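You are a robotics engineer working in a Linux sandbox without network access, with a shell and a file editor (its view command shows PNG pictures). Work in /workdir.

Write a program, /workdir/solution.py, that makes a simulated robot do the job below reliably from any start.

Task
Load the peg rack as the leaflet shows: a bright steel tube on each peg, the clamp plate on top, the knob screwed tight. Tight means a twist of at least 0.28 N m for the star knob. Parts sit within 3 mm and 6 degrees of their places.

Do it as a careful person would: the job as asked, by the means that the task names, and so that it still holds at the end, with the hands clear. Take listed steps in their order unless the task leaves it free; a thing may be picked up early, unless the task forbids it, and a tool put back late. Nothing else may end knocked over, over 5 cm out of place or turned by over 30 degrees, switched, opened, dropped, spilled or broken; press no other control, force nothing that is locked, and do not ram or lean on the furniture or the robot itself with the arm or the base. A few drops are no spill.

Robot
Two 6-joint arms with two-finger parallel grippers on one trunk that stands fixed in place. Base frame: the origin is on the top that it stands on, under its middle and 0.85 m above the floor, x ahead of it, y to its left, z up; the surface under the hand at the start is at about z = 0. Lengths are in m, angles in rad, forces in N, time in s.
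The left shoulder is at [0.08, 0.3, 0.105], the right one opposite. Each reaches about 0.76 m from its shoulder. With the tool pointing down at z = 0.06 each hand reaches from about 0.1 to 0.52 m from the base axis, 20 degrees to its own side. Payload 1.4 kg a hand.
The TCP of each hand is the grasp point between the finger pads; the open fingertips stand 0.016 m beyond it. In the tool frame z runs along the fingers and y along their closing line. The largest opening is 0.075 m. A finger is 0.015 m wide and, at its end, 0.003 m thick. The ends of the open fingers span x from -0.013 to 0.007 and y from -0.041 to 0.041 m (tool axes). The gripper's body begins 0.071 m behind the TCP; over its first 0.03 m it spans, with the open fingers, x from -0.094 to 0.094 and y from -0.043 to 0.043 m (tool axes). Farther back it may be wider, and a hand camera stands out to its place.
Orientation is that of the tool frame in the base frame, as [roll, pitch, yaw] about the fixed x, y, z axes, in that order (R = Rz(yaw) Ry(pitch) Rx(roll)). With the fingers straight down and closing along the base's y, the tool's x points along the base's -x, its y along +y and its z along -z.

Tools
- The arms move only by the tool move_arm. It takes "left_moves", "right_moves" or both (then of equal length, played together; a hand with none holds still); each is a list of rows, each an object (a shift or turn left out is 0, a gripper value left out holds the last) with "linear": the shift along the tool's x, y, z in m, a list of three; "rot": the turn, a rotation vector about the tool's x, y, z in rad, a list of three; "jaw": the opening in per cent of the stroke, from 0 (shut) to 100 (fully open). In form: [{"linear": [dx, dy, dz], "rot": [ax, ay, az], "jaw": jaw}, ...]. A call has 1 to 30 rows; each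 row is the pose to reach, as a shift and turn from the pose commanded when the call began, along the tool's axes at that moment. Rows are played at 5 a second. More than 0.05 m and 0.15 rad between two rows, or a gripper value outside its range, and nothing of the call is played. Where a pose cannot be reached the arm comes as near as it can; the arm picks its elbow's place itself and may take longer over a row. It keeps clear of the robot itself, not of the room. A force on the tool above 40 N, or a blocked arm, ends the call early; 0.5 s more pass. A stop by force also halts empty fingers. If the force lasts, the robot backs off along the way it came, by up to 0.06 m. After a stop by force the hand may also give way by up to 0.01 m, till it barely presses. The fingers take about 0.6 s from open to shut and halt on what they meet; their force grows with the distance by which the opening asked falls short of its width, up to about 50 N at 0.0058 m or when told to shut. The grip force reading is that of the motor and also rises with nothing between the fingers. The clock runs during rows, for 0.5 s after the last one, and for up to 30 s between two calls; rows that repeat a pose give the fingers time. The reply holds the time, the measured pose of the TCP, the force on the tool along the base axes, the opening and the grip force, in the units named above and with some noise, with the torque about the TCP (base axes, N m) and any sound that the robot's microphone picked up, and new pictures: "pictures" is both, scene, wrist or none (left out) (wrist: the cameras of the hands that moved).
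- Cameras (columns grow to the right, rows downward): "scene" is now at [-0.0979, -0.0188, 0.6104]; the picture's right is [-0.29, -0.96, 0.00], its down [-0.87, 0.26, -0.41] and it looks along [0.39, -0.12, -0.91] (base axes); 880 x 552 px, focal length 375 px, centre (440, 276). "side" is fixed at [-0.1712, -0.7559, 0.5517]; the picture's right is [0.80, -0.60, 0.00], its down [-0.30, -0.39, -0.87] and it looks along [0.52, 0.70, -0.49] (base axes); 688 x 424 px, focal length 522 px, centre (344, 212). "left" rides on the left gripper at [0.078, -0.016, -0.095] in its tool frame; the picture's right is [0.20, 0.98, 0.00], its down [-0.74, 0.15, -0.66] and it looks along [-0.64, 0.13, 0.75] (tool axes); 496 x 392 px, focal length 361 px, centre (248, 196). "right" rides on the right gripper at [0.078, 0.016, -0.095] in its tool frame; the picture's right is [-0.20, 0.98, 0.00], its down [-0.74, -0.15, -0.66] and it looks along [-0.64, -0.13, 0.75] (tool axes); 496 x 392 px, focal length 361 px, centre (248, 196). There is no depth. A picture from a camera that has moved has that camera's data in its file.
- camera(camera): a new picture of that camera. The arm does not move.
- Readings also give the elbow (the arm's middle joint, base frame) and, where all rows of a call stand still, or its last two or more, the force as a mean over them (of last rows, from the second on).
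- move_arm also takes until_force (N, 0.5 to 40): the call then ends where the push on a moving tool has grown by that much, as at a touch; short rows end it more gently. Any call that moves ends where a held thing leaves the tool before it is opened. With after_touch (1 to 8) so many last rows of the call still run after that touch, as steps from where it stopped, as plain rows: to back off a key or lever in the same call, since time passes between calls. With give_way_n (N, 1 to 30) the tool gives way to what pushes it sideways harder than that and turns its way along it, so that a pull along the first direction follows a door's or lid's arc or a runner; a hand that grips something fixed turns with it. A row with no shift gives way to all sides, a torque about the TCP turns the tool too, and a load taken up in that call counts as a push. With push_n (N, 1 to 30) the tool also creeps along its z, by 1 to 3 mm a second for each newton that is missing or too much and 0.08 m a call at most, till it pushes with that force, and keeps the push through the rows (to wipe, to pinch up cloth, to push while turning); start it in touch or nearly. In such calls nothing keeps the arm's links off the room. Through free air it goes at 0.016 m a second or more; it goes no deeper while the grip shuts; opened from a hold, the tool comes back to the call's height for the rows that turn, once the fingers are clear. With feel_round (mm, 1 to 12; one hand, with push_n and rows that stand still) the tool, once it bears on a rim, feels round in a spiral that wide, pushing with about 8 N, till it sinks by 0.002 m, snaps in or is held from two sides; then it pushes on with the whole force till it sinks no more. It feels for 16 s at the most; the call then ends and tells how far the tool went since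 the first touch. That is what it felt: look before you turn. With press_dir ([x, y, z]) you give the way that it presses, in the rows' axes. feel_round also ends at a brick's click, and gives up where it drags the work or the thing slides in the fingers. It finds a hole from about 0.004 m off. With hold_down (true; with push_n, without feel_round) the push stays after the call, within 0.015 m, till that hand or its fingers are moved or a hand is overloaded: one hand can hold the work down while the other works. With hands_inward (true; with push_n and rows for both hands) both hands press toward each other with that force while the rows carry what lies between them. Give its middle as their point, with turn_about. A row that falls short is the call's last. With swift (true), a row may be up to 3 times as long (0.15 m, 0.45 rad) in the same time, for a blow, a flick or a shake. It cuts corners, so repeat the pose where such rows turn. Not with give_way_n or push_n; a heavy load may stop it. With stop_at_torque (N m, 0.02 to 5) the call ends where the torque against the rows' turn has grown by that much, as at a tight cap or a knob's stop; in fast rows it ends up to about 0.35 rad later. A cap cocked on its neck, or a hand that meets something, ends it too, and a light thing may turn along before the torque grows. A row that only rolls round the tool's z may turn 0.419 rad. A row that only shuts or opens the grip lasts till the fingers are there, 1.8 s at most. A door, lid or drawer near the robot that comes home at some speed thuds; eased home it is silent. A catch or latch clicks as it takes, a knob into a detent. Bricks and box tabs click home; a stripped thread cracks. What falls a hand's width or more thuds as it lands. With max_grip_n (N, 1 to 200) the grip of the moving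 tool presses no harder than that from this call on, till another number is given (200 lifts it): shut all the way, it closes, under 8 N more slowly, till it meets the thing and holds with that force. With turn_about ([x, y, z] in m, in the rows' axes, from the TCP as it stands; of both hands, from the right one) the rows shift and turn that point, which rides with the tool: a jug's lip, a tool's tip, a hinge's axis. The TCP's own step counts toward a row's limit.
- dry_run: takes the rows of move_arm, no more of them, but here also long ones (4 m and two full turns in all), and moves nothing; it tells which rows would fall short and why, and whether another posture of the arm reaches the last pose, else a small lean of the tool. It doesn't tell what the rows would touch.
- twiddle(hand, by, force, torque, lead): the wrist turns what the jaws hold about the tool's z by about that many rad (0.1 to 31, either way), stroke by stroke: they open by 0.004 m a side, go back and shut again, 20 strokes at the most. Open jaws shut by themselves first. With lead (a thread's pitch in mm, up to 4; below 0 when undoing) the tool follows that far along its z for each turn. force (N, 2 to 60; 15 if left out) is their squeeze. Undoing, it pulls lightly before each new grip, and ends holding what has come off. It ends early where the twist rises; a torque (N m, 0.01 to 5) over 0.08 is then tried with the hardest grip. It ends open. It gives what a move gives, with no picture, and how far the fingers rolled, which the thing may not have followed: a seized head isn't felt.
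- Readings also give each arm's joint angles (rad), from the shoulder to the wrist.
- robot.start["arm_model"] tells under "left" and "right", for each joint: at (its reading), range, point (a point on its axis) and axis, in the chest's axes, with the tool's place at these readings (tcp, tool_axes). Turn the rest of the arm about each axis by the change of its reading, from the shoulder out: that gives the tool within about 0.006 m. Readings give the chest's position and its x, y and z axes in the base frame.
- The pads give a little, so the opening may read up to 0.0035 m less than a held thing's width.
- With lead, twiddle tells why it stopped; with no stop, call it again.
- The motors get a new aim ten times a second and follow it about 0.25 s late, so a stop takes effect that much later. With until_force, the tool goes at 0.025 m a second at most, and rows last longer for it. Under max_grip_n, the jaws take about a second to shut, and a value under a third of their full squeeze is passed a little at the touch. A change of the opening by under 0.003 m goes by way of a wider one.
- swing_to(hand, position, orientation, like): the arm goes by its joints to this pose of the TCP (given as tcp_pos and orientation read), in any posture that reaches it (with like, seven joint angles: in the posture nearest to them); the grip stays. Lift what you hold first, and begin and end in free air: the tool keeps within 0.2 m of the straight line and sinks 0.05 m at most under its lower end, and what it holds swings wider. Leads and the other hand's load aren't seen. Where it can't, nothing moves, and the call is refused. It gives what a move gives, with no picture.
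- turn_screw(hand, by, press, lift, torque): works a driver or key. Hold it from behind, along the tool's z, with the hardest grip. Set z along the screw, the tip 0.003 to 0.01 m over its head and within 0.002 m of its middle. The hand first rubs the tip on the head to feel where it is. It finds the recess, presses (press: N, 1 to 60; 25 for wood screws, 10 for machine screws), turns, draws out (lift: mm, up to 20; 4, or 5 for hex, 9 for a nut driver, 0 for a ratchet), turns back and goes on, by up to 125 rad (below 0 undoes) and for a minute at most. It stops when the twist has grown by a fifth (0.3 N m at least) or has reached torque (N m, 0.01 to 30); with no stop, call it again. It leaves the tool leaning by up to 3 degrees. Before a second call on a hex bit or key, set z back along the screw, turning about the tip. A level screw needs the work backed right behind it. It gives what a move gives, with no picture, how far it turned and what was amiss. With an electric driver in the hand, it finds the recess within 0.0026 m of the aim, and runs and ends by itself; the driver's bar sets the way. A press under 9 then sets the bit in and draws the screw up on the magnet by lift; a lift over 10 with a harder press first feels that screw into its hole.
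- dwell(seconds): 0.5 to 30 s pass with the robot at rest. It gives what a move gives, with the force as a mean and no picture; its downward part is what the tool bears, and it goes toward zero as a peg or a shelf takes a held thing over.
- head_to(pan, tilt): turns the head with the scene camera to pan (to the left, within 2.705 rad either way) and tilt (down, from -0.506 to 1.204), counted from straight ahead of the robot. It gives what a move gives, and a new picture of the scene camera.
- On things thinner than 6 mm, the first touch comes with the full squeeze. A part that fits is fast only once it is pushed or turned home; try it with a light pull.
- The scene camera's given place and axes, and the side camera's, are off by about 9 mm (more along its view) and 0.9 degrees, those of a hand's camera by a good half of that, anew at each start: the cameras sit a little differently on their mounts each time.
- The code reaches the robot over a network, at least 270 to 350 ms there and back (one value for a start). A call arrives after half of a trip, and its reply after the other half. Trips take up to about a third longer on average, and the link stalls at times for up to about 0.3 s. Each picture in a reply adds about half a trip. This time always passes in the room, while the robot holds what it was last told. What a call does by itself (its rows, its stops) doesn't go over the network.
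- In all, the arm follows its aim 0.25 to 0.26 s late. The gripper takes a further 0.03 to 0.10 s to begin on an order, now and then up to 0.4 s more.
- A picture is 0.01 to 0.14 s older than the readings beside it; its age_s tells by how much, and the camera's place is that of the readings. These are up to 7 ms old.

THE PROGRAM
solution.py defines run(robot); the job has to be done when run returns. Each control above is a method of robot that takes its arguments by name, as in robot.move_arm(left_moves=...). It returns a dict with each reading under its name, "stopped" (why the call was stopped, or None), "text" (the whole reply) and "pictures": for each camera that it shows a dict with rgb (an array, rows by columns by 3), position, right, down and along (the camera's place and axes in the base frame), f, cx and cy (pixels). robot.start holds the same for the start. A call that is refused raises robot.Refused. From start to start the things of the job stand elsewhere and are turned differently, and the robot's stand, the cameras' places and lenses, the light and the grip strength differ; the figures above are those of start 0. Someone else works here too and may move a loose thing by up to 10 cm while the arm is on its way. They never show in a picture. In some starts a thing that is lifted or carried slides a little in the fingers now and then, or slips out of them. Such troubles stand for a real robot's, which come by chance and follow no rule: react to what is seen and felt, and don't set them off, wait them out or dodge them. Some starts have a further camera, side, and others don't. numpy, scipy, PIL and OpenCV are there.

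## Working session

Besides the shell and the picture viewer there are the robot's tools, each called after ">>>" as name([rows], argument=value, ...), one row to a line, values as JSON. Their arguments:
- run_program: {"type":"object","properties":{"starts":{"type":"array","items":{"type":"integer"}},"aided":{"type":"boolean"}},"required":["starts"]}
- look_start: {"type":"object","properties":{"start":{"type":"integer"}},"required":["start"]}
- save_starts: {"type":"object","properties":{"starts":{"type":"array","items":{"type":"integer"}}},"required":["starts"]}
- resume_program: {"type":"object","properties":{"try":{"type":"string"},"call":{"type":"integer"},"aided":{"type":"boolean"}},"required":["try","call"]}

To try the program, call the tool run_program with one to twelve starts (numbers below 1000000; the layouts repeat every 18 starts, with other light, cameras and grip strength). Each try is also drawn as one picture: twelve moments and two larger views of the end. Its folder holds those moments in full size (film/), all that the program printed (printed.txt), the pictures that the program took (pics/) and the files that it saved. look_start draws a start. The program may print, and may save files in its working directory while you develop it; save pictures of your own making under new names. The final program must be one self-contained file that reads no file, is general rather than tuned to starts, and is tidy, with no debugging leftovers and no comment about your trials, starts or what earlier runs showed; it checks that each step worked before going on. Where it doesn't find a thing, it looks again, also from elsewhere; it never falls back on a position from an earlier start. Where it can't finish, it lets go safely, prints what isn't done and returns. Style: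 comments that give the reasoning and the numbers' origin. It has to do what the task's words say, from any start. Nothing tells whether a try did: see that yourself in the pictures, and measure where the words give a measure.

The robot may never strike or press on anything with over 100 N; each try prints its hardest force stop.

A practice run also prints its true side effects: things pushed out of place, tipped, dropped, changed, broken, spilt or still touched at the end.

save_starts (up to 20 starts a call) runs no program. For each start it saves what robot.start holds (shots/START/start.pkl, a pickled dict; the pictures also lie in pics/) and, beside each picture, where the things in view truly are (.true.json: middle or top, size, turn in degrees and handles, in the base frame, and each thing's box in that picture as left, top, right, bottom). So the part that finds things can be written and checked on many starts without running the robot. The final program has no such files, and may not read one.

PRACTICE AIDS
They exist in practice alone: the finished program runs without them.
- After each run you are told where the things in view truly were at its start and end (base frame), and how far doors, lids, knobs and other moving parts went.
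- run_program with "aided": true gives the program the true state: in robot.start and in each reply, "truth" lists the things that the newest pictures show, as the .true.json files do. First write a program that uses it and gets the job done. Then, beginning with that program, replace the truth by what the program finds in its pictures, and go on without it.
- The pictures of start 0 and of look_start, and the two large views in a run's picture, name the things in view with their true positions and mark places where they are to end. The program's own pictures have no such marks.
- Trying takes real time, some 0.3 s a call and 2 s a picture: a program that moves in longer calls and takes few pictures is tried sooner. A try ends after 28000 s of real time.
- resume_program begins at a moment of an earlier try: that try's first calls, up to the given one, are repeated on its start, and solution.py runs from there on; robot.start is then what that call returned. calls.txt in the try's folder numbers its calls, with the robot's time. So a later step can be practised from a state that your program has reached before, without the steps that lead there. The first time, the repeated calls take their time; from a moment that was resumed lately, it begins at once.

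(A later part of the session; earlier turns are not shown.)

```bash
cd /workdir; cat src/e_arm.py
```

```text
# ----------------------------------------------------------------------------------- the arms

# Link lengths and joint ranges are those of robot.start["arm_model"], in the plane of the arm:
# turn, shoulder, elbow, wrist pitch, wrist yaw, roll.
UPPER_ARM, FOREARM, WRIST, TCP = 0.264, (-0.06, 0.245), 0.074, (0.044, 0.0, 0.166)
SHOULDER = (0.02, 0.0, 0.105)
LOWEST = np.array([-2.58, -1.535, 0.035, -1.535, -1.535, -2.059])
HIGHEST = np.array([2.58, 2.059, 3.054, 1.535, 1.535, 2.059])
PARK = np.array([0, -0.6, 1.5, 0.1, 0, 0])   # upright, out of the head camera's way
# Rows go astray where the wrist comes over the first joint's axis, so it is kept this far before it.
WRIST_OUT = 0.07
# By how much friction makes each joint trail its command, measured by driving it to and fro.
DRAG = np.array([7, 15, 13, 14, 10, 9]) * 1e-3
# The errors of an arm's calibration (see Arm) to begin with, the readings' 2 to 6 degrees being
# mostly the wrist's, and what they change by from pose to pose, by sag and play.
UNCALIBRATED = spread([0.012, 0.012, 0.005], [0.015, 0.015, 0.02], [0.015, 0.01, 0.012, 0.02, 0.04, 0.05], [0.0] * 6)
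DRIFT = spread([0.0005] * 3, [0.0] * 3, [0.001, 0.001, 0.002, 0.003, 0.002, 0.003], [0.0] * 6)
STROKE = 0.075
# Corners of a finger's outline: x, distance outward from its gripping face, z (tool axes).
FINGER_BACK = np.array([(5.8, 2.6, 15.6), (5.7, 7.6, -11.8), (5.8, 20.9, -43.9)]) * MM
FINGER_FACE = np.array([(4.8, 0, 15.6), (-7.1, -0.3, 13.5), (-41.9, 1.6, -25.1)]) * MM


def links(q):
    """Frames of forearm, wrist and tool over the arm's foot, for joint angles or a stack of them."""
    q = np.moveaxis(q, -1, 0)
    forearm = turn(Z, q[0]) @ shift(*SHOULDER) @ turn(Y, q[1]) @ shift(z=UPPER_ARM) @ turn(Y, q[2])
    wrist = forearm @ shift(FOREARM[0], 0, FOREARM[1]) @ turn(Y, q[3]) @ shift(z=WRIST)
    return forearm, wrist, wrist @ turn(X, q[4]) @ turn(Z, q[5]) @ shift(*TCP)


def angles_for(T):
    """The joint angles that put the tool at T over the arm's foot; NaN where it is out of reach."""
    centre = T[..., :3, 3] - T[..., :3, :3] @ TCP
    swivel = np.arctan2(centre[..., Y], centre[..., X])
    M = turn(Z, -swivel) @ T
    pitch = np.arctan2(M[..., X, Z], M[..., Z, Z]) % (2 * np.pi)
    out = np.hypot(centre[..., X], centre[..., Y]) - SHOULDER[X] - WRIST * np.sin(pitch)
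    up = centre[..., Z] - SHOULDER[Z] - WRIST * np.cos(pitch)
    length = np.hypot(*FOREARM)
    cosine = (out ** 2 + up ** 2 - UPPER_ARM ** 2 - length ** 2) / (2 * UPPER_ARM * length)
    able = (abs(cosine) < 0.99) & (np.hypot(centre[..., X], centre[..., Y]) > WRIST_OUT)
    bend = np.arccos(np.where(able, cosine, np.nan))
    shoulder = np.arctan2(out, up) - np.arctan2(length * np.sin(bend), UPPER_ARM + length * cosine)
    elbow = bend - np.arctan2(*FOREARM)
    return np.stack([swivel, shoulder, elbow, pitch - shoulder - elbow,
                     -np.arcsin(np.clip(M[..., Y, Z], -1, 1)), np.arctan2(M[..., Y, X], M[..., Y, Y])], -1)


def finger_shape(gap):
    shape = Shape()
    for side in (-1, 1):
        back, face = ((corners + [0, gap / 2, 0]) * [1, side, 1] for corners in (FINGER_BACK, FINGER_FACE))
        for a, b, outward, count in ((*back[:2], side, 14), (*back[1:], side, 24),
                                     (*face[:2], -side, 6), (*face[1:], -side, 24)):
            for point in np.linspace(a, b, 2 * count + 1)[1::2]:
                shape.marks = np.vstack([shape.marks, [*point, *(b - a), 0, outward, 0, 0, DARK]])
    return shape


def hand_balls(gap):
    """Balls (x, y, z, radius) that fill the hand, from pictures of it; the fingers are wedges."""
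    finger = [(x, radius, z, radius) for z, radius, xs in (
        (14.5, 1.5, (-6, 0, 5)), (5, 2.5, (-13, -4, 4)), (-3, 3, (-19, -8, 3)), (-12, 4, (-26, -12, 2)),
        (-25, 6.5, (-36, -18, 0)), (-40, 10, (-52, -28, -4)), (-60, 14, (-78, -54, -30, -6))) for x in xs]
    finger = np.array(finger) * MM + [0, gap / 2, 0, 0]
    rail = [(x, y, -90, 22) for x in (-76, -44, -12) for y in (-28, 0, 28)]
    motor = [(-44, 0, z, 36) for z in (-120, -150, -185)]
    camera = [(88, -18, -106, 24), (88, 18, -106, 24), (45, 0, -125, 20), (10, 0, -135, 20)]
    return np.r_[finger, finger * [1, -1, 1, 1], np.array(rail + motor + camera) * MM]


FOOT_PLATE = np.array([(-36, -100, 0), (-36, 100, 0), (36, 100, 0), (36, -100, 0)]) * MM
NO_BALLS = np.zeros((0, 4))
WRIST_BALLS = np.array([(-62, 0, 0, 45), (0, 0, -74, 48)]) * MM
FOREARM_BALLS = np.array([(-60, 0, 175, 42), (-60, 0, 105, 42), (-25, 0, 20, 60)]) * MM


class Arm:
    """One arm with its hand camera. Joint angles q are always those that the motors read."""

    def __init__(self, robot, hand):
        self.robot, self.hand, self.side = robot, hand, 1 if hand == "left" else -1
        self.note(robot.start)
        self.aim, self.command = self.q, self.q
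        self.way, self.offset = np.zeros(6), np.zeros(6)
        self.foot = shift(0.06, 0.3 * self.side)
        tool = pose(self.reply[hand + "_tcp_pos"],
                    Rotation.from_euler("xyz", self.reply[hand + "_orientation"]).as_matrix())
        self.given_mount = inv(tool) @ View(self.reply["pictures"][hand]).pose
        # The errors of the foot's pose, of the joints' zeros and of the camera's mount. The
        # foot's also take up what the head camera got wrong, as that sets the frame in which the
        # things are known.
        self.error = np.zeros(18)
        self.doubt = UNCALIBRATED + spread([0.0] * 12, [0.005, 0.005, 0.007], [0.007] * 3)
        self.mount_known, self.viewpoints, self.failures = False, [], []
        self.load = self.grasp = None   # the part in the hand, in the tool's frame: now and as gripped
        self.source = None              # the tool's pose where it was taken
        self.refuge = None              # during close work, the pose in free air to draw back to

    def note(self, reply):
        joints, flip = reply[self.hand + "_joint angles"], -self.side   # the left arm is mirrored
        self.q = np.array([flip * joints[0], joints[1], joints[3], joints[4],
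                           flip * (joints[5] - np.pi / 2), flip * joints[6]])
        self.gap, self.reply = reply[self.hand + "_finger_gap"], reply

    def grips(self, kind):
        """Whether the shut fingers hold something of this kind's width; the pads give by up to 3.5 mm."""
        return -0.005 < self.gap - kind.width < 0.003

    def tool(self, q=None, error=None):
        """The true pose of the tool, as well as it is known."""
        error = self.error if error is None else error
        return self.foot @ nudge(error) @ links((self.q if q is None else q) + error[6:12])[2]

    def mount(self, error=None):
        """The camera's pose in the tool's frame."""
        return self.given_mount @ nudge((self.error if error is None else error)[12:])

    def camera(self, error=None):
        return self.tool(error=error) @ self.mount(error)

    def solve(self, T, margin=0.02):
        """The joint angles for true tool poses; NaN where a joint would come too near its stop."""
        q = angles_for(inv(self.foot @ nudge(self.error)) @ T) - self.error[6:12]
        return np.where(((q > LOWEST + margin) & (q < HIGHEST - margin)).all(-1, keepdims=True), q, np.nan)

    def above(self, q, rise):
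        """Joint angles that put the tool so much higher than q does. Where the wrist cannot keep
        it as upright there, it leans out from the arm's foot."""
        T = self.tool(q)
        pivot = shift(*T[:3, 3]) @ turn(Z, q[0])
        poses = shift(z=rise) @ pivot @ turn(Y, -0.04 * np.arange(12)) @ inv(pivot) @ T
        return next((raised for raised in self.solve(poses) if np.isfinite(raised[0])), q)

    def balls(self, q, gap, load=NO_BALLS):
        """Middles and radii of the balls that fill arm, hand and load at these joint angles."""
        groups = FOREARM_BALLS, WRIST_BALLS, np.r_[hand_balls(gap), load]
        foot = self.foot @ nudge(self.error)
        middles = [apply(foot @ frame, group[:, :3]) for frame, group in zip(links(q + self.error[6:12]), groups)]
        return np.concatenate(middles, -2), np.concatenate(groups)[:, 3]

    def upper_arm(self, q):
        """Points along the arm's foot and its upper arm."""
        elbow = links(q)[0][..., None, :3, 3]
        upper = np.linspace(1, 0, 7)[:, None] * SHOULDER[Z] * -PLUMB + np.linspace(0, 1, 7)[:, None] * elbow
        return apply(self.foot, np.concatenate([0.4 * upper[..., :1, :], upper], -2))

    def mask(self, view):
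        """Hides the arm in a picture of another camera."""
        view.conceal(*self.balls(self.q, self.gap))
        view.conceal(self.upper_arm(self.q), np.array([0.05, 0.055] + [0.042] * 5 + [0.06]))
        view.hide(view.cover([view.project(apply(self.foot, FOOT_PLATE))], 2))

    # Seeing

    def view(self):
        """The picture of the last reply, posed by the calibration and with the fingers masked."""
        view = View(self.reply["pictures"][self.hand])
        if self.gap > 0.07 and not self.mount_known:
            self.find_mount(view)
        hulls = []
        for side in (-1, 1):
            (tip, knee, root), face = FINGER_BACK, FINGER_FACE
            middle = [knee, knee * [1, 0, 1], (-0.029, 0, knee[Z])]
            for corners in ([tip, *face[:2]], [root, (0.006, 0.03, -0.075), (0.006, 0, -0.075), (-0.066, 0, -0.055)]):
                corners = (np.array(corners + middle) + [0, self.gap / 2, 0]) * [1, side, 1]
                hulls.append(view.pixels(apply(inv(self.mount()), corners)))
        view.hide(view.cover(hulls, 3))
        view.pose = self.camera()
        return view

    def find_mount(self, view):
        """Measures how the camera sits on the hand, from where it sees the open fingers. Dark things
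        behind them mislead, so nearly all of their outline has to be borne out."""
        shapes, fits = [finger_shape(self.gap)], []

        def poses(x):
            return [inv(self.mount() @ nudge(x))]

        for ahead in np.arange(-18, 19, 4) * MM:
            start = np.array([0, 0, ahead, 0, 0, 0])
            slid, _ = view.slide(view.edges(shapes, poses(start)), 70, 2)
            start[:2] = -slid / view.focal * (0.105 - ahead)   # the fingers are about 0.105 m away
            fits.append(view.fit(shapes, poses, self.prior(self.mount), start, (8, 6, 4, 3, 2, 1.5, 1, 1)))
        x, covariance, borne, seen = max(fits, key=lambda fit: fit[2][0])
        log('mount',self.hand,(x*1000).round(1),borne,seen)  #D
        if borne[0] > 0.8 * seen[0]:
            self.learn(self.mount, x, covariance)
            self.mount_known = True

    def measure_load(self, view):
        """Measures how the load sits in the fingers. Returns whether it is seen.

        Mostly it sits as it was gripped, or has slid a little along its axis. Steel on steel shows
        faint edges, so anything else is believed only if it fits clearly better.
        """
        part, shapes, back = self.grasp, self.load.kind.shapes[:1], inv(self.mount())
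        if part.kind is not PLATE:   # the camera looks in between the fingers, so they hide nothing of it
            view.free |= view.silhouette(Thing(part.kind, self.tool() @ self.load.T), 6)

        def poses(x):
            return [back @ part.moved(x)]

        def fit(prior, guesses):
            start = max(guesses, key=lambda x: view.slide(view.edges(shapes, poses(x)), 2, 2)[1] - 3 * norm(x[:3]))
            x, _, borne, seen = view.fit(shapes, poses, prior, start)
            log('load',(x*1000).round(1),borne,seen)  #D
            return x, borne[0] / max(seen[0], 20)

        slides, axis = np.arange(-12, 13, 3) * MM, part.T[:3, Z]
        usual = spread(0.002, 0.0007, 0.001, 0.01, 0.015, 0.2)
        usual[:3, :3] += np.outer(axis, axis) * 0.004 ** 2
        x, share = fit(usual, [np.r_[slide * axis, 0, 0, spin] for slide, spin in product(slides, part.kind.spins)])
        if share < 0.6:
            guesses = [np.array([u, 0, w, 0, pivot, x[5]]) for u, w, pivot in product(slides, slides, np.arange(-4, 5) * 0.12)]
            other = fit(usual + spread(0.008, 0, 0.008, 0, 0.2, 0), guesses)
            x, share = other if other[1] > share + 0.15 else (x, share)
        self.load.T = part.moved(x)
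        return share > 0.35

    def slope(self, frame):
        """How the pose frame(error) follows from the errors."""
        return np.array([change(frame(), frame(self.error + step)) for step in 1e-5 * np.eye(18)]).T / 1e-5

    def prior(self, frame):
        """The covariance of that pose."""
        J = self.slope(frame)
        return J @ (self.doubt + DRIFT) @ J.T

    def learn(self, frame, seen, covariance):
        """A Kalman step: a fit with prior(frame) has put the pose at this nudge from frame()."""
        prior = self.prior(frame)
        gain = (self.doubt + DRIFT) @ self.slope(frame).T @ inv(prior)
        self.error = self.error + gain @ seen
        self.doubt = self.doubt + DRIFT - gain @ (prior - covariance) @ gain.T

    # Moving

    def move(self, path=(), gap=None, rest=1, look=False):
        """Plays joint angles, one row each, and then rests so many rows.

        Each joint is commanded past its goal by its drag, in the way that it is going.
        """
        commands = [self.command]
        for q in path:
            self.way = np.where(abs(q - self.aim) > 3e-4, np.sign(q - self.aim), self.way)
            self.aim, command = q, np.clip(q + self.offset + DRAG * self.way, LOWEST, HIGHEST)
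            steps = int(stride(np.array([commands[-1], command]), 0.046, 0.138)[0]) + 1
            commands += list(np.linspace(commands[-1], command, steps + 1)[1:])
        commands = commands[1:] + commands[-1:] * rest
        for first in range(0, len(commands), 30):
            chunk, start = commands[first:first + 30], links(self.command)[2]
            rows = [{"linear": step[:3].tolist(), "rot": step[3:].tolist()}
                    for step in (change(start, T) for T in links(np.array(chunk))[2])]
            if gap is not None:
                for row in rows:
                    row["jaw"] = float(np.clip(100 * gap / STROKE, 0, 100))
            pictures = "wrist" if look and first + 30 >= len(commands) else "none"
            self.note(self.robot.move_arm(**{self.hand + "_moves": rows}, pictures=pictures))
            self.command = chunk[-1]
            astray = "out of reach" in self.reply["text"] or abs(self.q - self.command)[:5].max() > 0.15
            if self.reply["stopped"] or astray:
                reason = self.reply["stopped"] or "it does not follow its rows"
                self.take_over()
                raise Setback(f"the {self.hand} arm was stopped: {reason}")

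    def take_over(self):
        """Rows count from the commanded pose, which isn't told after a stop or the robot's own
        routines. So the arm is sent to where it stands, which makes that pose known again."""
        self.aim = self.command = np.clip(self.q, LOWEST, HIGHEST)
        self.way, self.offset = np.zeros(6), np.zeros(6)
        T = self.foot @ links(self.command)[2]
        self.note(self.robot.swing_to(hand=self.hand, position=T[:3, 3].tolist(),
                                      orientation=Rotation.from_matrix(T[:3, :3]).as_euler("xyz").tolist()))

    def line(self, goal, step=0.008, start=None):
        """Joint angles along the straight line to the pose goal, from where the tool was last sent."""
        start = self.tool(self.aim) if start is None else start
        way = change(start, goal)
        count = int(max(norm(way[:3]) / step, norm(way[3:]) / (5 * step))) + 1
        path = self.solve(np.array([start @ nudge(way * k / count) for k in range(1, count + 1)]), -0.02)
        if np.isnan(path).any():
            raise Setback(f"the {self.hand} arm cannot follow a straight line")
        return path

    def settle(self, goal, onward, within, tries=4, **options):
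        """Comes to rest at a pose close by, ready to go on in the direction onward.

        Friction is repeatable only while no joint turns back. So the joints take a run-up in the
        way that they will go next, and each try is shifted by part of the miss before it.
        """
        behind = shift(*-0.005 * np.asarray(onward)) @ goal
        start, end = self.line(behind)[-1], self.line(goal)[-1]
        way = np.where(abs(end - start) > 3e-4, np.sign(end - start), np.where(end < self.aim, -1, 1))
        for _ in range(tries):
            run_up = np.linspace(start - 0.008 * way, end, 4)
            self.move(np.r_[self.line(behind)[:-1], run_up[:1], run_up], **options)
            self.offset = np.clip(self.offset + 0.6 * (end - self.q), -0.04, 0.04)
            miss = self.tool()[:3, 3] - goal[:3, 3]
            if norm(miss) > 0.012:
                raise Setback(f"the {self.hand} hand is held up")
            if norm(np.cross(miss, onward)) < within and abs(miss @ onward) < 0.002:
                break


def stride(path, length, angle):
    """The steps of a joint path, in units of so much way or turn of the tool, whichever is more."""
    T = links(path)[2]
    steps = inv(T[:-1]) @ T[1:]
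    turned = np.arccos(np.clip((np.trace(steps, axis1=1, axis2=2) - 2) / 2, -1, 1))
    return np.maximum(norm(steps[:, :3, 3], axis=1) / length, turned / angle)
```

```bash
cd /workdir; cat src/f_plan.py
```

```text
# ----------------------------------------------------------------------------------- planning

# The robot's own mast and the feet of its arms.
TRUNK = Thing(Kind("trunk", None, [(0, 0, 58, 0, 45), (0, 0, 25, 0, 700),
                                   (60, 300, 62, 0, 150), (60, -300, 62, 0, 150)]), np.eye(4))
# The robot refuses poses in which a hand comes about this near the axis of the arm's foot and of
# its upper arm (see Arm.upper_arm), as dry runs tell.
GUARD = np.array([0.075] * 2 + [0.06] * 6)
SPINS = np.arange(36) * np.pi / 18
APPROACH, CLOSE = 0.05, 0.033   # the hand looks at a part from this far back along its fingers
LIFT = 0.04


def clearances(bench, middles, radii, also=None):
    """How far sets of balls stay from the ground, from each known thing and, last, from clutter."""
    near = abs((middles[..., :2] - bench.board[:2, 3]) @ bench.board[:2, :2]) - BOARD_HALF
    board = np.maximum(near.max(-1), middles[..., Z] - BOARD_TOP)
    gaps, things = [np.minimum(middles[..., Z], board)], [TRUNK, bench.rack] + bench.mounted + bench.loose
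    for thing in things + [also] if also and also not in things else things:
        local, gap = apply(inv(thing.T), middles), np.inf
        for x, y, radius, low, high in thing.kind.bulk:
            out = np.hypot(local[..., X] - x, local[..., Y] - y) - radius
            up = abs(local[..., Z] - (low + high) / 2) - (high - low) / 2
            gap = np.minimum(gap, np.hypot(np.maximum(out, 0), np.maximum(up, 0))
                             + np.minimum(np.maximum(out, up), 0))
        gaps.append(gap)
    cells = np.moveaxis((middles - CELLS[0, 0, 0]) / CELL, -1, 0)
    gaps.append(map_coordinates(bench.distance, cells, order=1, mode="nearest"))
    return np.stack([(gap - radii).min(-1) for gap in gaps], -1)


def crowding(gaps, margin):
    """A cost that is 0 with the margin kept and 1 at a touch, and grows fast beyond."""
    return (np.maximum(1 - gaps / margin, 0) ** 2 + 200 * np.maximum(-gaps, 0)).sum(-1)


def folding(arm, q, middles, radii):
    """A cost for the hand's nearness to its own arm. That limit is vague, so the cost rises gently."""
    hand = slice(len(FOREARM_BALLS) + len(WRIST_BALLS), None)
    gaps = norm(middles[..., hand, None, :] - arm.upper_arm(q)[..., None, :, :], axis=-1)
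    return np.maximum(1 - (gaps - radii[hand, None] - GUARD).min((-1, -2)) / 0.03, 0) ** 2


def posture_cost(bench, arm, poses, gap, also=None):
    """The cost of passing through tool poses (last axis), and the joint angles for them.

    Clutter is known from one side only and so too large: it costs, but doesn't forbid. What has
    failed costs too, so that it is tried again only when there is nothing else.
    """
    q = arm.solve(poses, 0.035)
    cost = np.full(q.shape[:-2], np.inf)
    able = ~np.isnan(q).any((-1, -2))
    if able.any():
        balls = arm.balls(q[able], gap)
        gaps = clearances(bench, *balls, also).min(-2)
        room = np.minimum(q[able] - LOWEST, HIGHEST - q[able]).min(-2)
        cramped = (np.maximum(1 - room / 0.2, 0) ** 2).sum(-1) / 2 + folding(arm, q[able], *balls).max(-1)
        failed = sum(2 * np.exp(-2 * norm(q[able] - failure, axis=-1).min(-1)) for failure in arm.failures)
        cost[able] = np.where(gaps[:, :-1].min(-1) > 0, crowding(gaps, 0.012) + cramped + failed, np.inf)
    return cost, q


def load_balls(part):
    """Balls that fill a part in the hand."""
    balls = []
    for x, y, radius, low, high in part.kind.bulk:
        size = min(radius, max((high - low) / 2, 0.012))
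        ring = around(12) * (radius - size) if radius - size > 0.004 else np.zeros((1, 2))
        heights = np.linspace(low + size / 2, high - size / 2, int((high - low) / 0.02) + 1)
        balls += [(x + u, y + v, z, size * 1.1) for u, v in ring for z in heights]
    balls = np.array(balls)
    return np.c_[apply(part.T, balls[:, :3]), balls[:, 3]]


def route(bench, arm, goal, gap):
    """A smooth joint path to goal that keeps clear of everything, timed as rows.

    It is a Bezier curve whose inner points are found by sampling round the best so far.
    """
    random = np.random.default_rng(len(arm.failures))
    load = load_balls(arm.load) if arm.load else NO_BALLS

    def curves(inner, count):
        t = np.linspace(0, 1, count)[:, None]
        ends = np.broadcast_to([arm.aim, goal], inner.shape[:-2] + (2, 6))
        points = np.concatenate([ends[..., :1, :], inner, ends[..., 1:, :]], -2)
        return ([1, 4, 6, 4, 1] * t ** np.arange(5) * (1 - t) ** np.arange(4, -1, -1)) @ points

    def costs(inner):
        q = curves(inner, 28)
        middles, radii = arm.balls(q, gap, load)
        out = links(q * [0, 1, 1, 1, 0, 0])[1][..., X, 3:] - WRIST_OUT + 0.025
        gaps = np.concatenate([out, clearances(bench, middles, radii)], -1)
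        # Next to the ends the hand is among things by design; from there it must win room.
        way = norm(np.diff(middles[:, :, [5, 3, 0]], axis=1), axis=-1).max(-1)
        margin = 0.025 if len(arm.viewpoints) > 1 else 0.045
        crowd = crowding(gaps, margin) + folding(arm, q, middles, radii)
        least = gaps[:, 1:-1, :-1] - np.minimum(gaps[:, :1, :-1], 0)   # no tighter than it stands now
        return (way * (1 + 8 * (crowd[:, 1:] + crowd[:, :-1]))).sum(1), least.min((1, 2))

    straight = np.linspace(arm.aim, goal, 5)[1:4]
    inner = straight - np.linspace(0, 1.5, 7)[:, None, None] * [0, 0.35, 0, 0.2, 0, 0]   # ever higher arcs
    scatter = np.array([0.15, 0.15, 0.15, 0.2, 0.1, 0.15])
    for attempt in range(8):
        cost, least = costs(np.clip(inner, LOWEST + 0.03, HIGHEST - 0.03, out=inner))
        order = np.argsort(cost)
        best, clear = inner[order[0]], least[order[0]]
        if attempt > 1 and clear > 0.01:
            break
        leaders = inner[order[:4]]
        inner = np.r_[leaders, np.repeat(leaders, 7, 0) + scatter * 0.8 ** attempt * random.normal(size=(28, 3, 6))]
    log('route',arm.hand,attempt,round(clear,4),round(cost.min(),2))  #D
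    if clear < -0.003:
        raise Setback(f"no clear way for the {arm.hand} arm")
    path = curves(best, 80)
    # The joints trail their commands unequally, which bends the path in step with the speed. So
    # that is 0.16 m/s in the open and a quarter of it next to things, and eases in and out.
    room = clearances(bench, *arm.balls(path[1:], gap, load)).min(-1)
    way = np.r_[0, np.cumsum(stride(path, 0.032, 0.11) / np.clip(room / 0.05, 0.25, 1) + 1e-6)]
    speed = np.ones(int(way[-1]) + 4)
    speed[[0, -1]], speed[[1, -2]] = 0.3, 0.65
    marks = np.cumsum(speed) / speed.sum() * way[-1]
    return np.stack([np.interp(marks, way, joint) for joint in path.T], -1)


def viewpoint(bench, arm, target):
    """Joint angles from which the hand camera sees target from high up, unlike those before."""
    leans = turn(X, np.radians([-25, 0, 25]))[:, None] @ turn(Y, np.radians(np.arange(-45, 46, 15)))
    # The target is to lie in the upper half of the picture, clear of the fingers.
    distances = np.array([0.22, 0.26, 0.32, 0.4])
    aims = apply(arm.mount(), distances[:, None] * [0, -0.2, 1])
    poses = shift(*target) @ turn(Z, SPINS[:, None, None]) @ leans.reshape(-1, 1, 4, 4) @ DOWN @ shift(*-aims.T)
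    steep = ((poses @ arm.mount())[..., Z, 3] - target[Z]) / distances
    poses[(poses[..., Z, 3] < 0.15) | (steep < 0.5)] = np.nan
    cost, q = posture_cost(bench, arm, poses[..., None, :, :], STROKE)
    q = q[..., 0, :]
    # An arm that is not yet calibrated may be 2 cm off, so it keeps well over the stud.
    cost += 0.2 * abs(q[..., 4:]).sum(-1) + 5 * distances + 1 - steep + 40 * np.maximum(0.185 - poses[..., Z, 3], 0)
    for earlier in arm.viewpoints:
        cost += 2 * np.exp(-norm(q - earlier, axis=-1))
    if not np.isfinite(cost).any():
        return None
    return q.reshape(-1, 6)[np.nanargmin(cost)]


def grips(kind):
    """The tool's poses in a part's frame, for each tilt about the line on which the fingers close."""
    along = kind.grip - kind.slant * (1 - np.cos(kind.tilts))
    return shift(z=along) @ turn(Y, kind.tilts) @ DOWN @ shift(z=-kind.beyond)


def overhand(tools):
    """A cost for how far tools lean. The fingers are to come from above and close about level."""
    cost = 0.4 * (1 + tools[..., Z, Z]) + 3 * tools[..., Z, Y] ** 2
    return np.where((tools[..., Z, Z] < -0.5) & (abs(tools[..., Z, Y]) < 0.3), cost, np.inf)


def pick_options(bench, arm, thing):
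    """Cost, joint angles over the part, and the part's frame for each (end, tilt, spin) of a grip."""
    kind, T = thing.kind, thing.T
    if not thing.standing:   # spin 0 closes the fingers level
        T = T @ turn(Z, np.arctan2(T[Z, Y], T[Z, X]))
    lying_tube = kind is TUBE and not thing.standing
    frames = np.array([T, T @ DOWN] if lying_tube else [T])[:, None, None] @ turn(Z, SPINS)
    tools = frames @ grips(kind)[:, None]
    poses = np.stack([tools, tools @ shift(z=-APPROACH / 2), shift(z=LIFT) @ tools, tools @ shift(z=-APPROACH)], -3)
    poses[np.isinf(overhand(tools))] = np.nan
    cost, q = posture_cost(bench, arm, poses, kind.width + 0.012, thing)
    # From low down a part is measured less well, and a lying tube is hardly told from its shadow.
    glancing = np.maximum((tools @ arm.mount())[..., Z, Z] + 0.5, 0)
    return cost + overhand(tools) + (12 if lying_tube else 2) * glancing, q[..., -1, :], frames[:, 0]


class Slot:
    """Where a part is to go. Lowered from hover, it first meets something at entry (heights over T).

    It fits in so many of the SPINS, and may be brought in a grip of up to this tilt. cost is that
    of the further way from a spare place.
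    """

    def __init__(self, kind, T, entry=0.0, hover=0.04, spins=len(SPINS), tilt=np.pi, cost=0.0):
        self.kind, self.T, self.entry, self.hover = kind, T, entry, hover
        self.spins, self.tilt, self.cost = spins, tilt, cost
        self.on_rack, self.known = entry > 0, {}

    def options(self, bench, arm):
        """Cost and joint angles over the slot for each (tilt, spin) with which the part can go there."""
        if arm not in self.known:
            tilts = self.kind.tilts[:, None]
            tools = self.T @ turn(Z, SPINS) @ grips(self.kind)[:, None]
            # The knob's first stroke is to engage its thread, so there has to be room to turn.
            poses = [tools @ turn(Z, angle) for angle in (0.6, 1.2) if self.on_rack and self.kind is KNOB]
            poses = np.stack(poses + [shift(z=height) @ tools for height in (0, self.hover / 2, self.hover)], -3)
            poses[np.isinf(overhand(tools)) | (abs(tilts) > self.tilt)] = np.nan
            cost, q = posture_cost(bench, arm, poses, self.kind.width + 0.008)
            # Tilted toward its camera's side, the hand sees the rack from low down, and so less of it.
            self.known[arm] = cost + overhand(tools) + self.on_rack * np.maximum(-tilts - 0.3, 0), q[..., -1, :]
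        return self.known[arm]


class Plan:
    """The cheapest way for an arm to take a thing to a slot, if need be near given joint angles."""

    def __init__(self, arm, thing, slot, picks, places, near):
        (pick_cost, pick_q, frames), (place_cost, place_q) = picks, places
        if near is not None:
            pick_cost = pick_cost + 1.5 * abs(pick_q - near).sum(-1)
        end, tilt, spin = np.nonzero(np.isfinite(pick_cost))
        fits = (spin[:, None] - np.arange(len(SPINS))) % (len(SPINS) // slot.spins) == 0
        travel = abs(pick_q[end, tilt, spin, None] - place_q[tilt]).sum(-1)
        cost = pick_cost[end, tilt, spin, None] + place_cost[tilt] + 0.03 * travel + slot.cost
        cost[~fits | np.isnan(cost)] = np.inf
        best, last = np.unravel_index(cost.argmin(), cost.shape)
        end, tilt, spin = end[best], tilt[best], spin[best]
        self.arm, self.thing, self.slot, self.cost = arm, thing, slot, cost.min()
        self.frame, self.grip = frames[end, spin], grips(thing.kind)[tilt]
        self.over_part, self.over_slot = pick_q[end, tilt, spin], place_q[tilt, last]
        self.info = (round(float(self.cost),2),round(float(pick_cost[end,tilt,spin]),2),round(float(place_cost[tilt,last]),2),round(np.degrees(thing.kind.tilts[tilt])))  #D


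def cheapest(plans):
    return min((plan for plan in plans if plan and np.isfinite(plan.cost)), key=lambda plan: plan.cost, default=None)


def best_plan(bench, arms, things, slots, near=None):
    plans = []
    for arm, thing in product(arms, things):
        picks = pick_options(bench, arm, thing)
        if np.isfinite(picks[0]).any():
            plans += [Plan(arm, thing, slot, picks, slot.options(bench, arm), near) for slot in slots]
    return cheapest(plans)


def spare_slots(bench, arms, kind, rests, count, goals):
    """Free places on the ground near the rack, from which a part can go on to one of the goals."""
    spots = bench.rack.place + np.mgrid[-0.12:0.121:0.02, -0.3:0.301:0.02, 0:1].reshape(3, -1).T
    radius = kind.bulk[:, 2].max() if len(rests) == 1 else kind.height / 2 + 0.005
    levels = bench.level(spots[:, None, :2] + around(8) * (radius + 0.008))
    spots[:, Z] = levels[:, 0]
    room = clearances(bench, spots[:, None] + [0, 0, 0.02], np.array([radius]))[:, 1:].min(1)
    cost = np.where((np.ptp(levels, axis=1) == 0) & (room > 0.012),
                    20 * np.maximum(0.05 - room, 0) + norm(spots - bench.rack.place, axis=1), np.inf)
    slots = []
    for _ in range(count):
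        spot = spots[cost.argmin()]
        for rest in rests if np.isfinite(cost.min()) else ():
            onward = best_plan(bench, arms, [Thing(kind, shift(*spot) @ rest)], goals)
            if onward:   # the extra pick costs as much as a touch would
                slots.append(Slot(kind, onward.thing.T, cost=onward.cost + cost.min() + 1))
        cost[norm(spots - spot, axis=1) < 0.055] = np.inf
    return slots


def relay(bench, arms, thing, goals):
    """A plan that stands the thing on a spare place, on its way to one of the goals. If it lies
    too awkwardly for that, it is first laid down elsewhere."""
    kind = thing.kind
    bench.loose.remove(thing)
    upright = spare_slots(bench, arms, kind, kind.rests[:1], 10, goals)
    plan = best_plan(bench, arms, [thing], upright)
    if not thing.standing and (plan is None or plan.cost > 5):
        lying = [rest for rest in kind.rests if rest[Z, Z] < 0.9][::2]
        plan = cheapest([plan, best_plan(bench, arms, [thing], spare_slots(bench, arms, kind, lying, 6, upright))])
    bench.loose.append(thing)
    return plan


def choose(bench, arms, things, slots):
    """The plan for this round: straight to the rack, or by way of a spare place if that is easier."""
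    plan = best_plan(bench, arms, things, slots)
    if plan is None or plan.cost > 3:
        plan = cheapest([plan] + [relay(bench, arms, thing, slots) for thing in things])
    if plan is None:
        raise Setback(f"no hand can bring the {things[0].kind.name} to the rack")
    return plan
```

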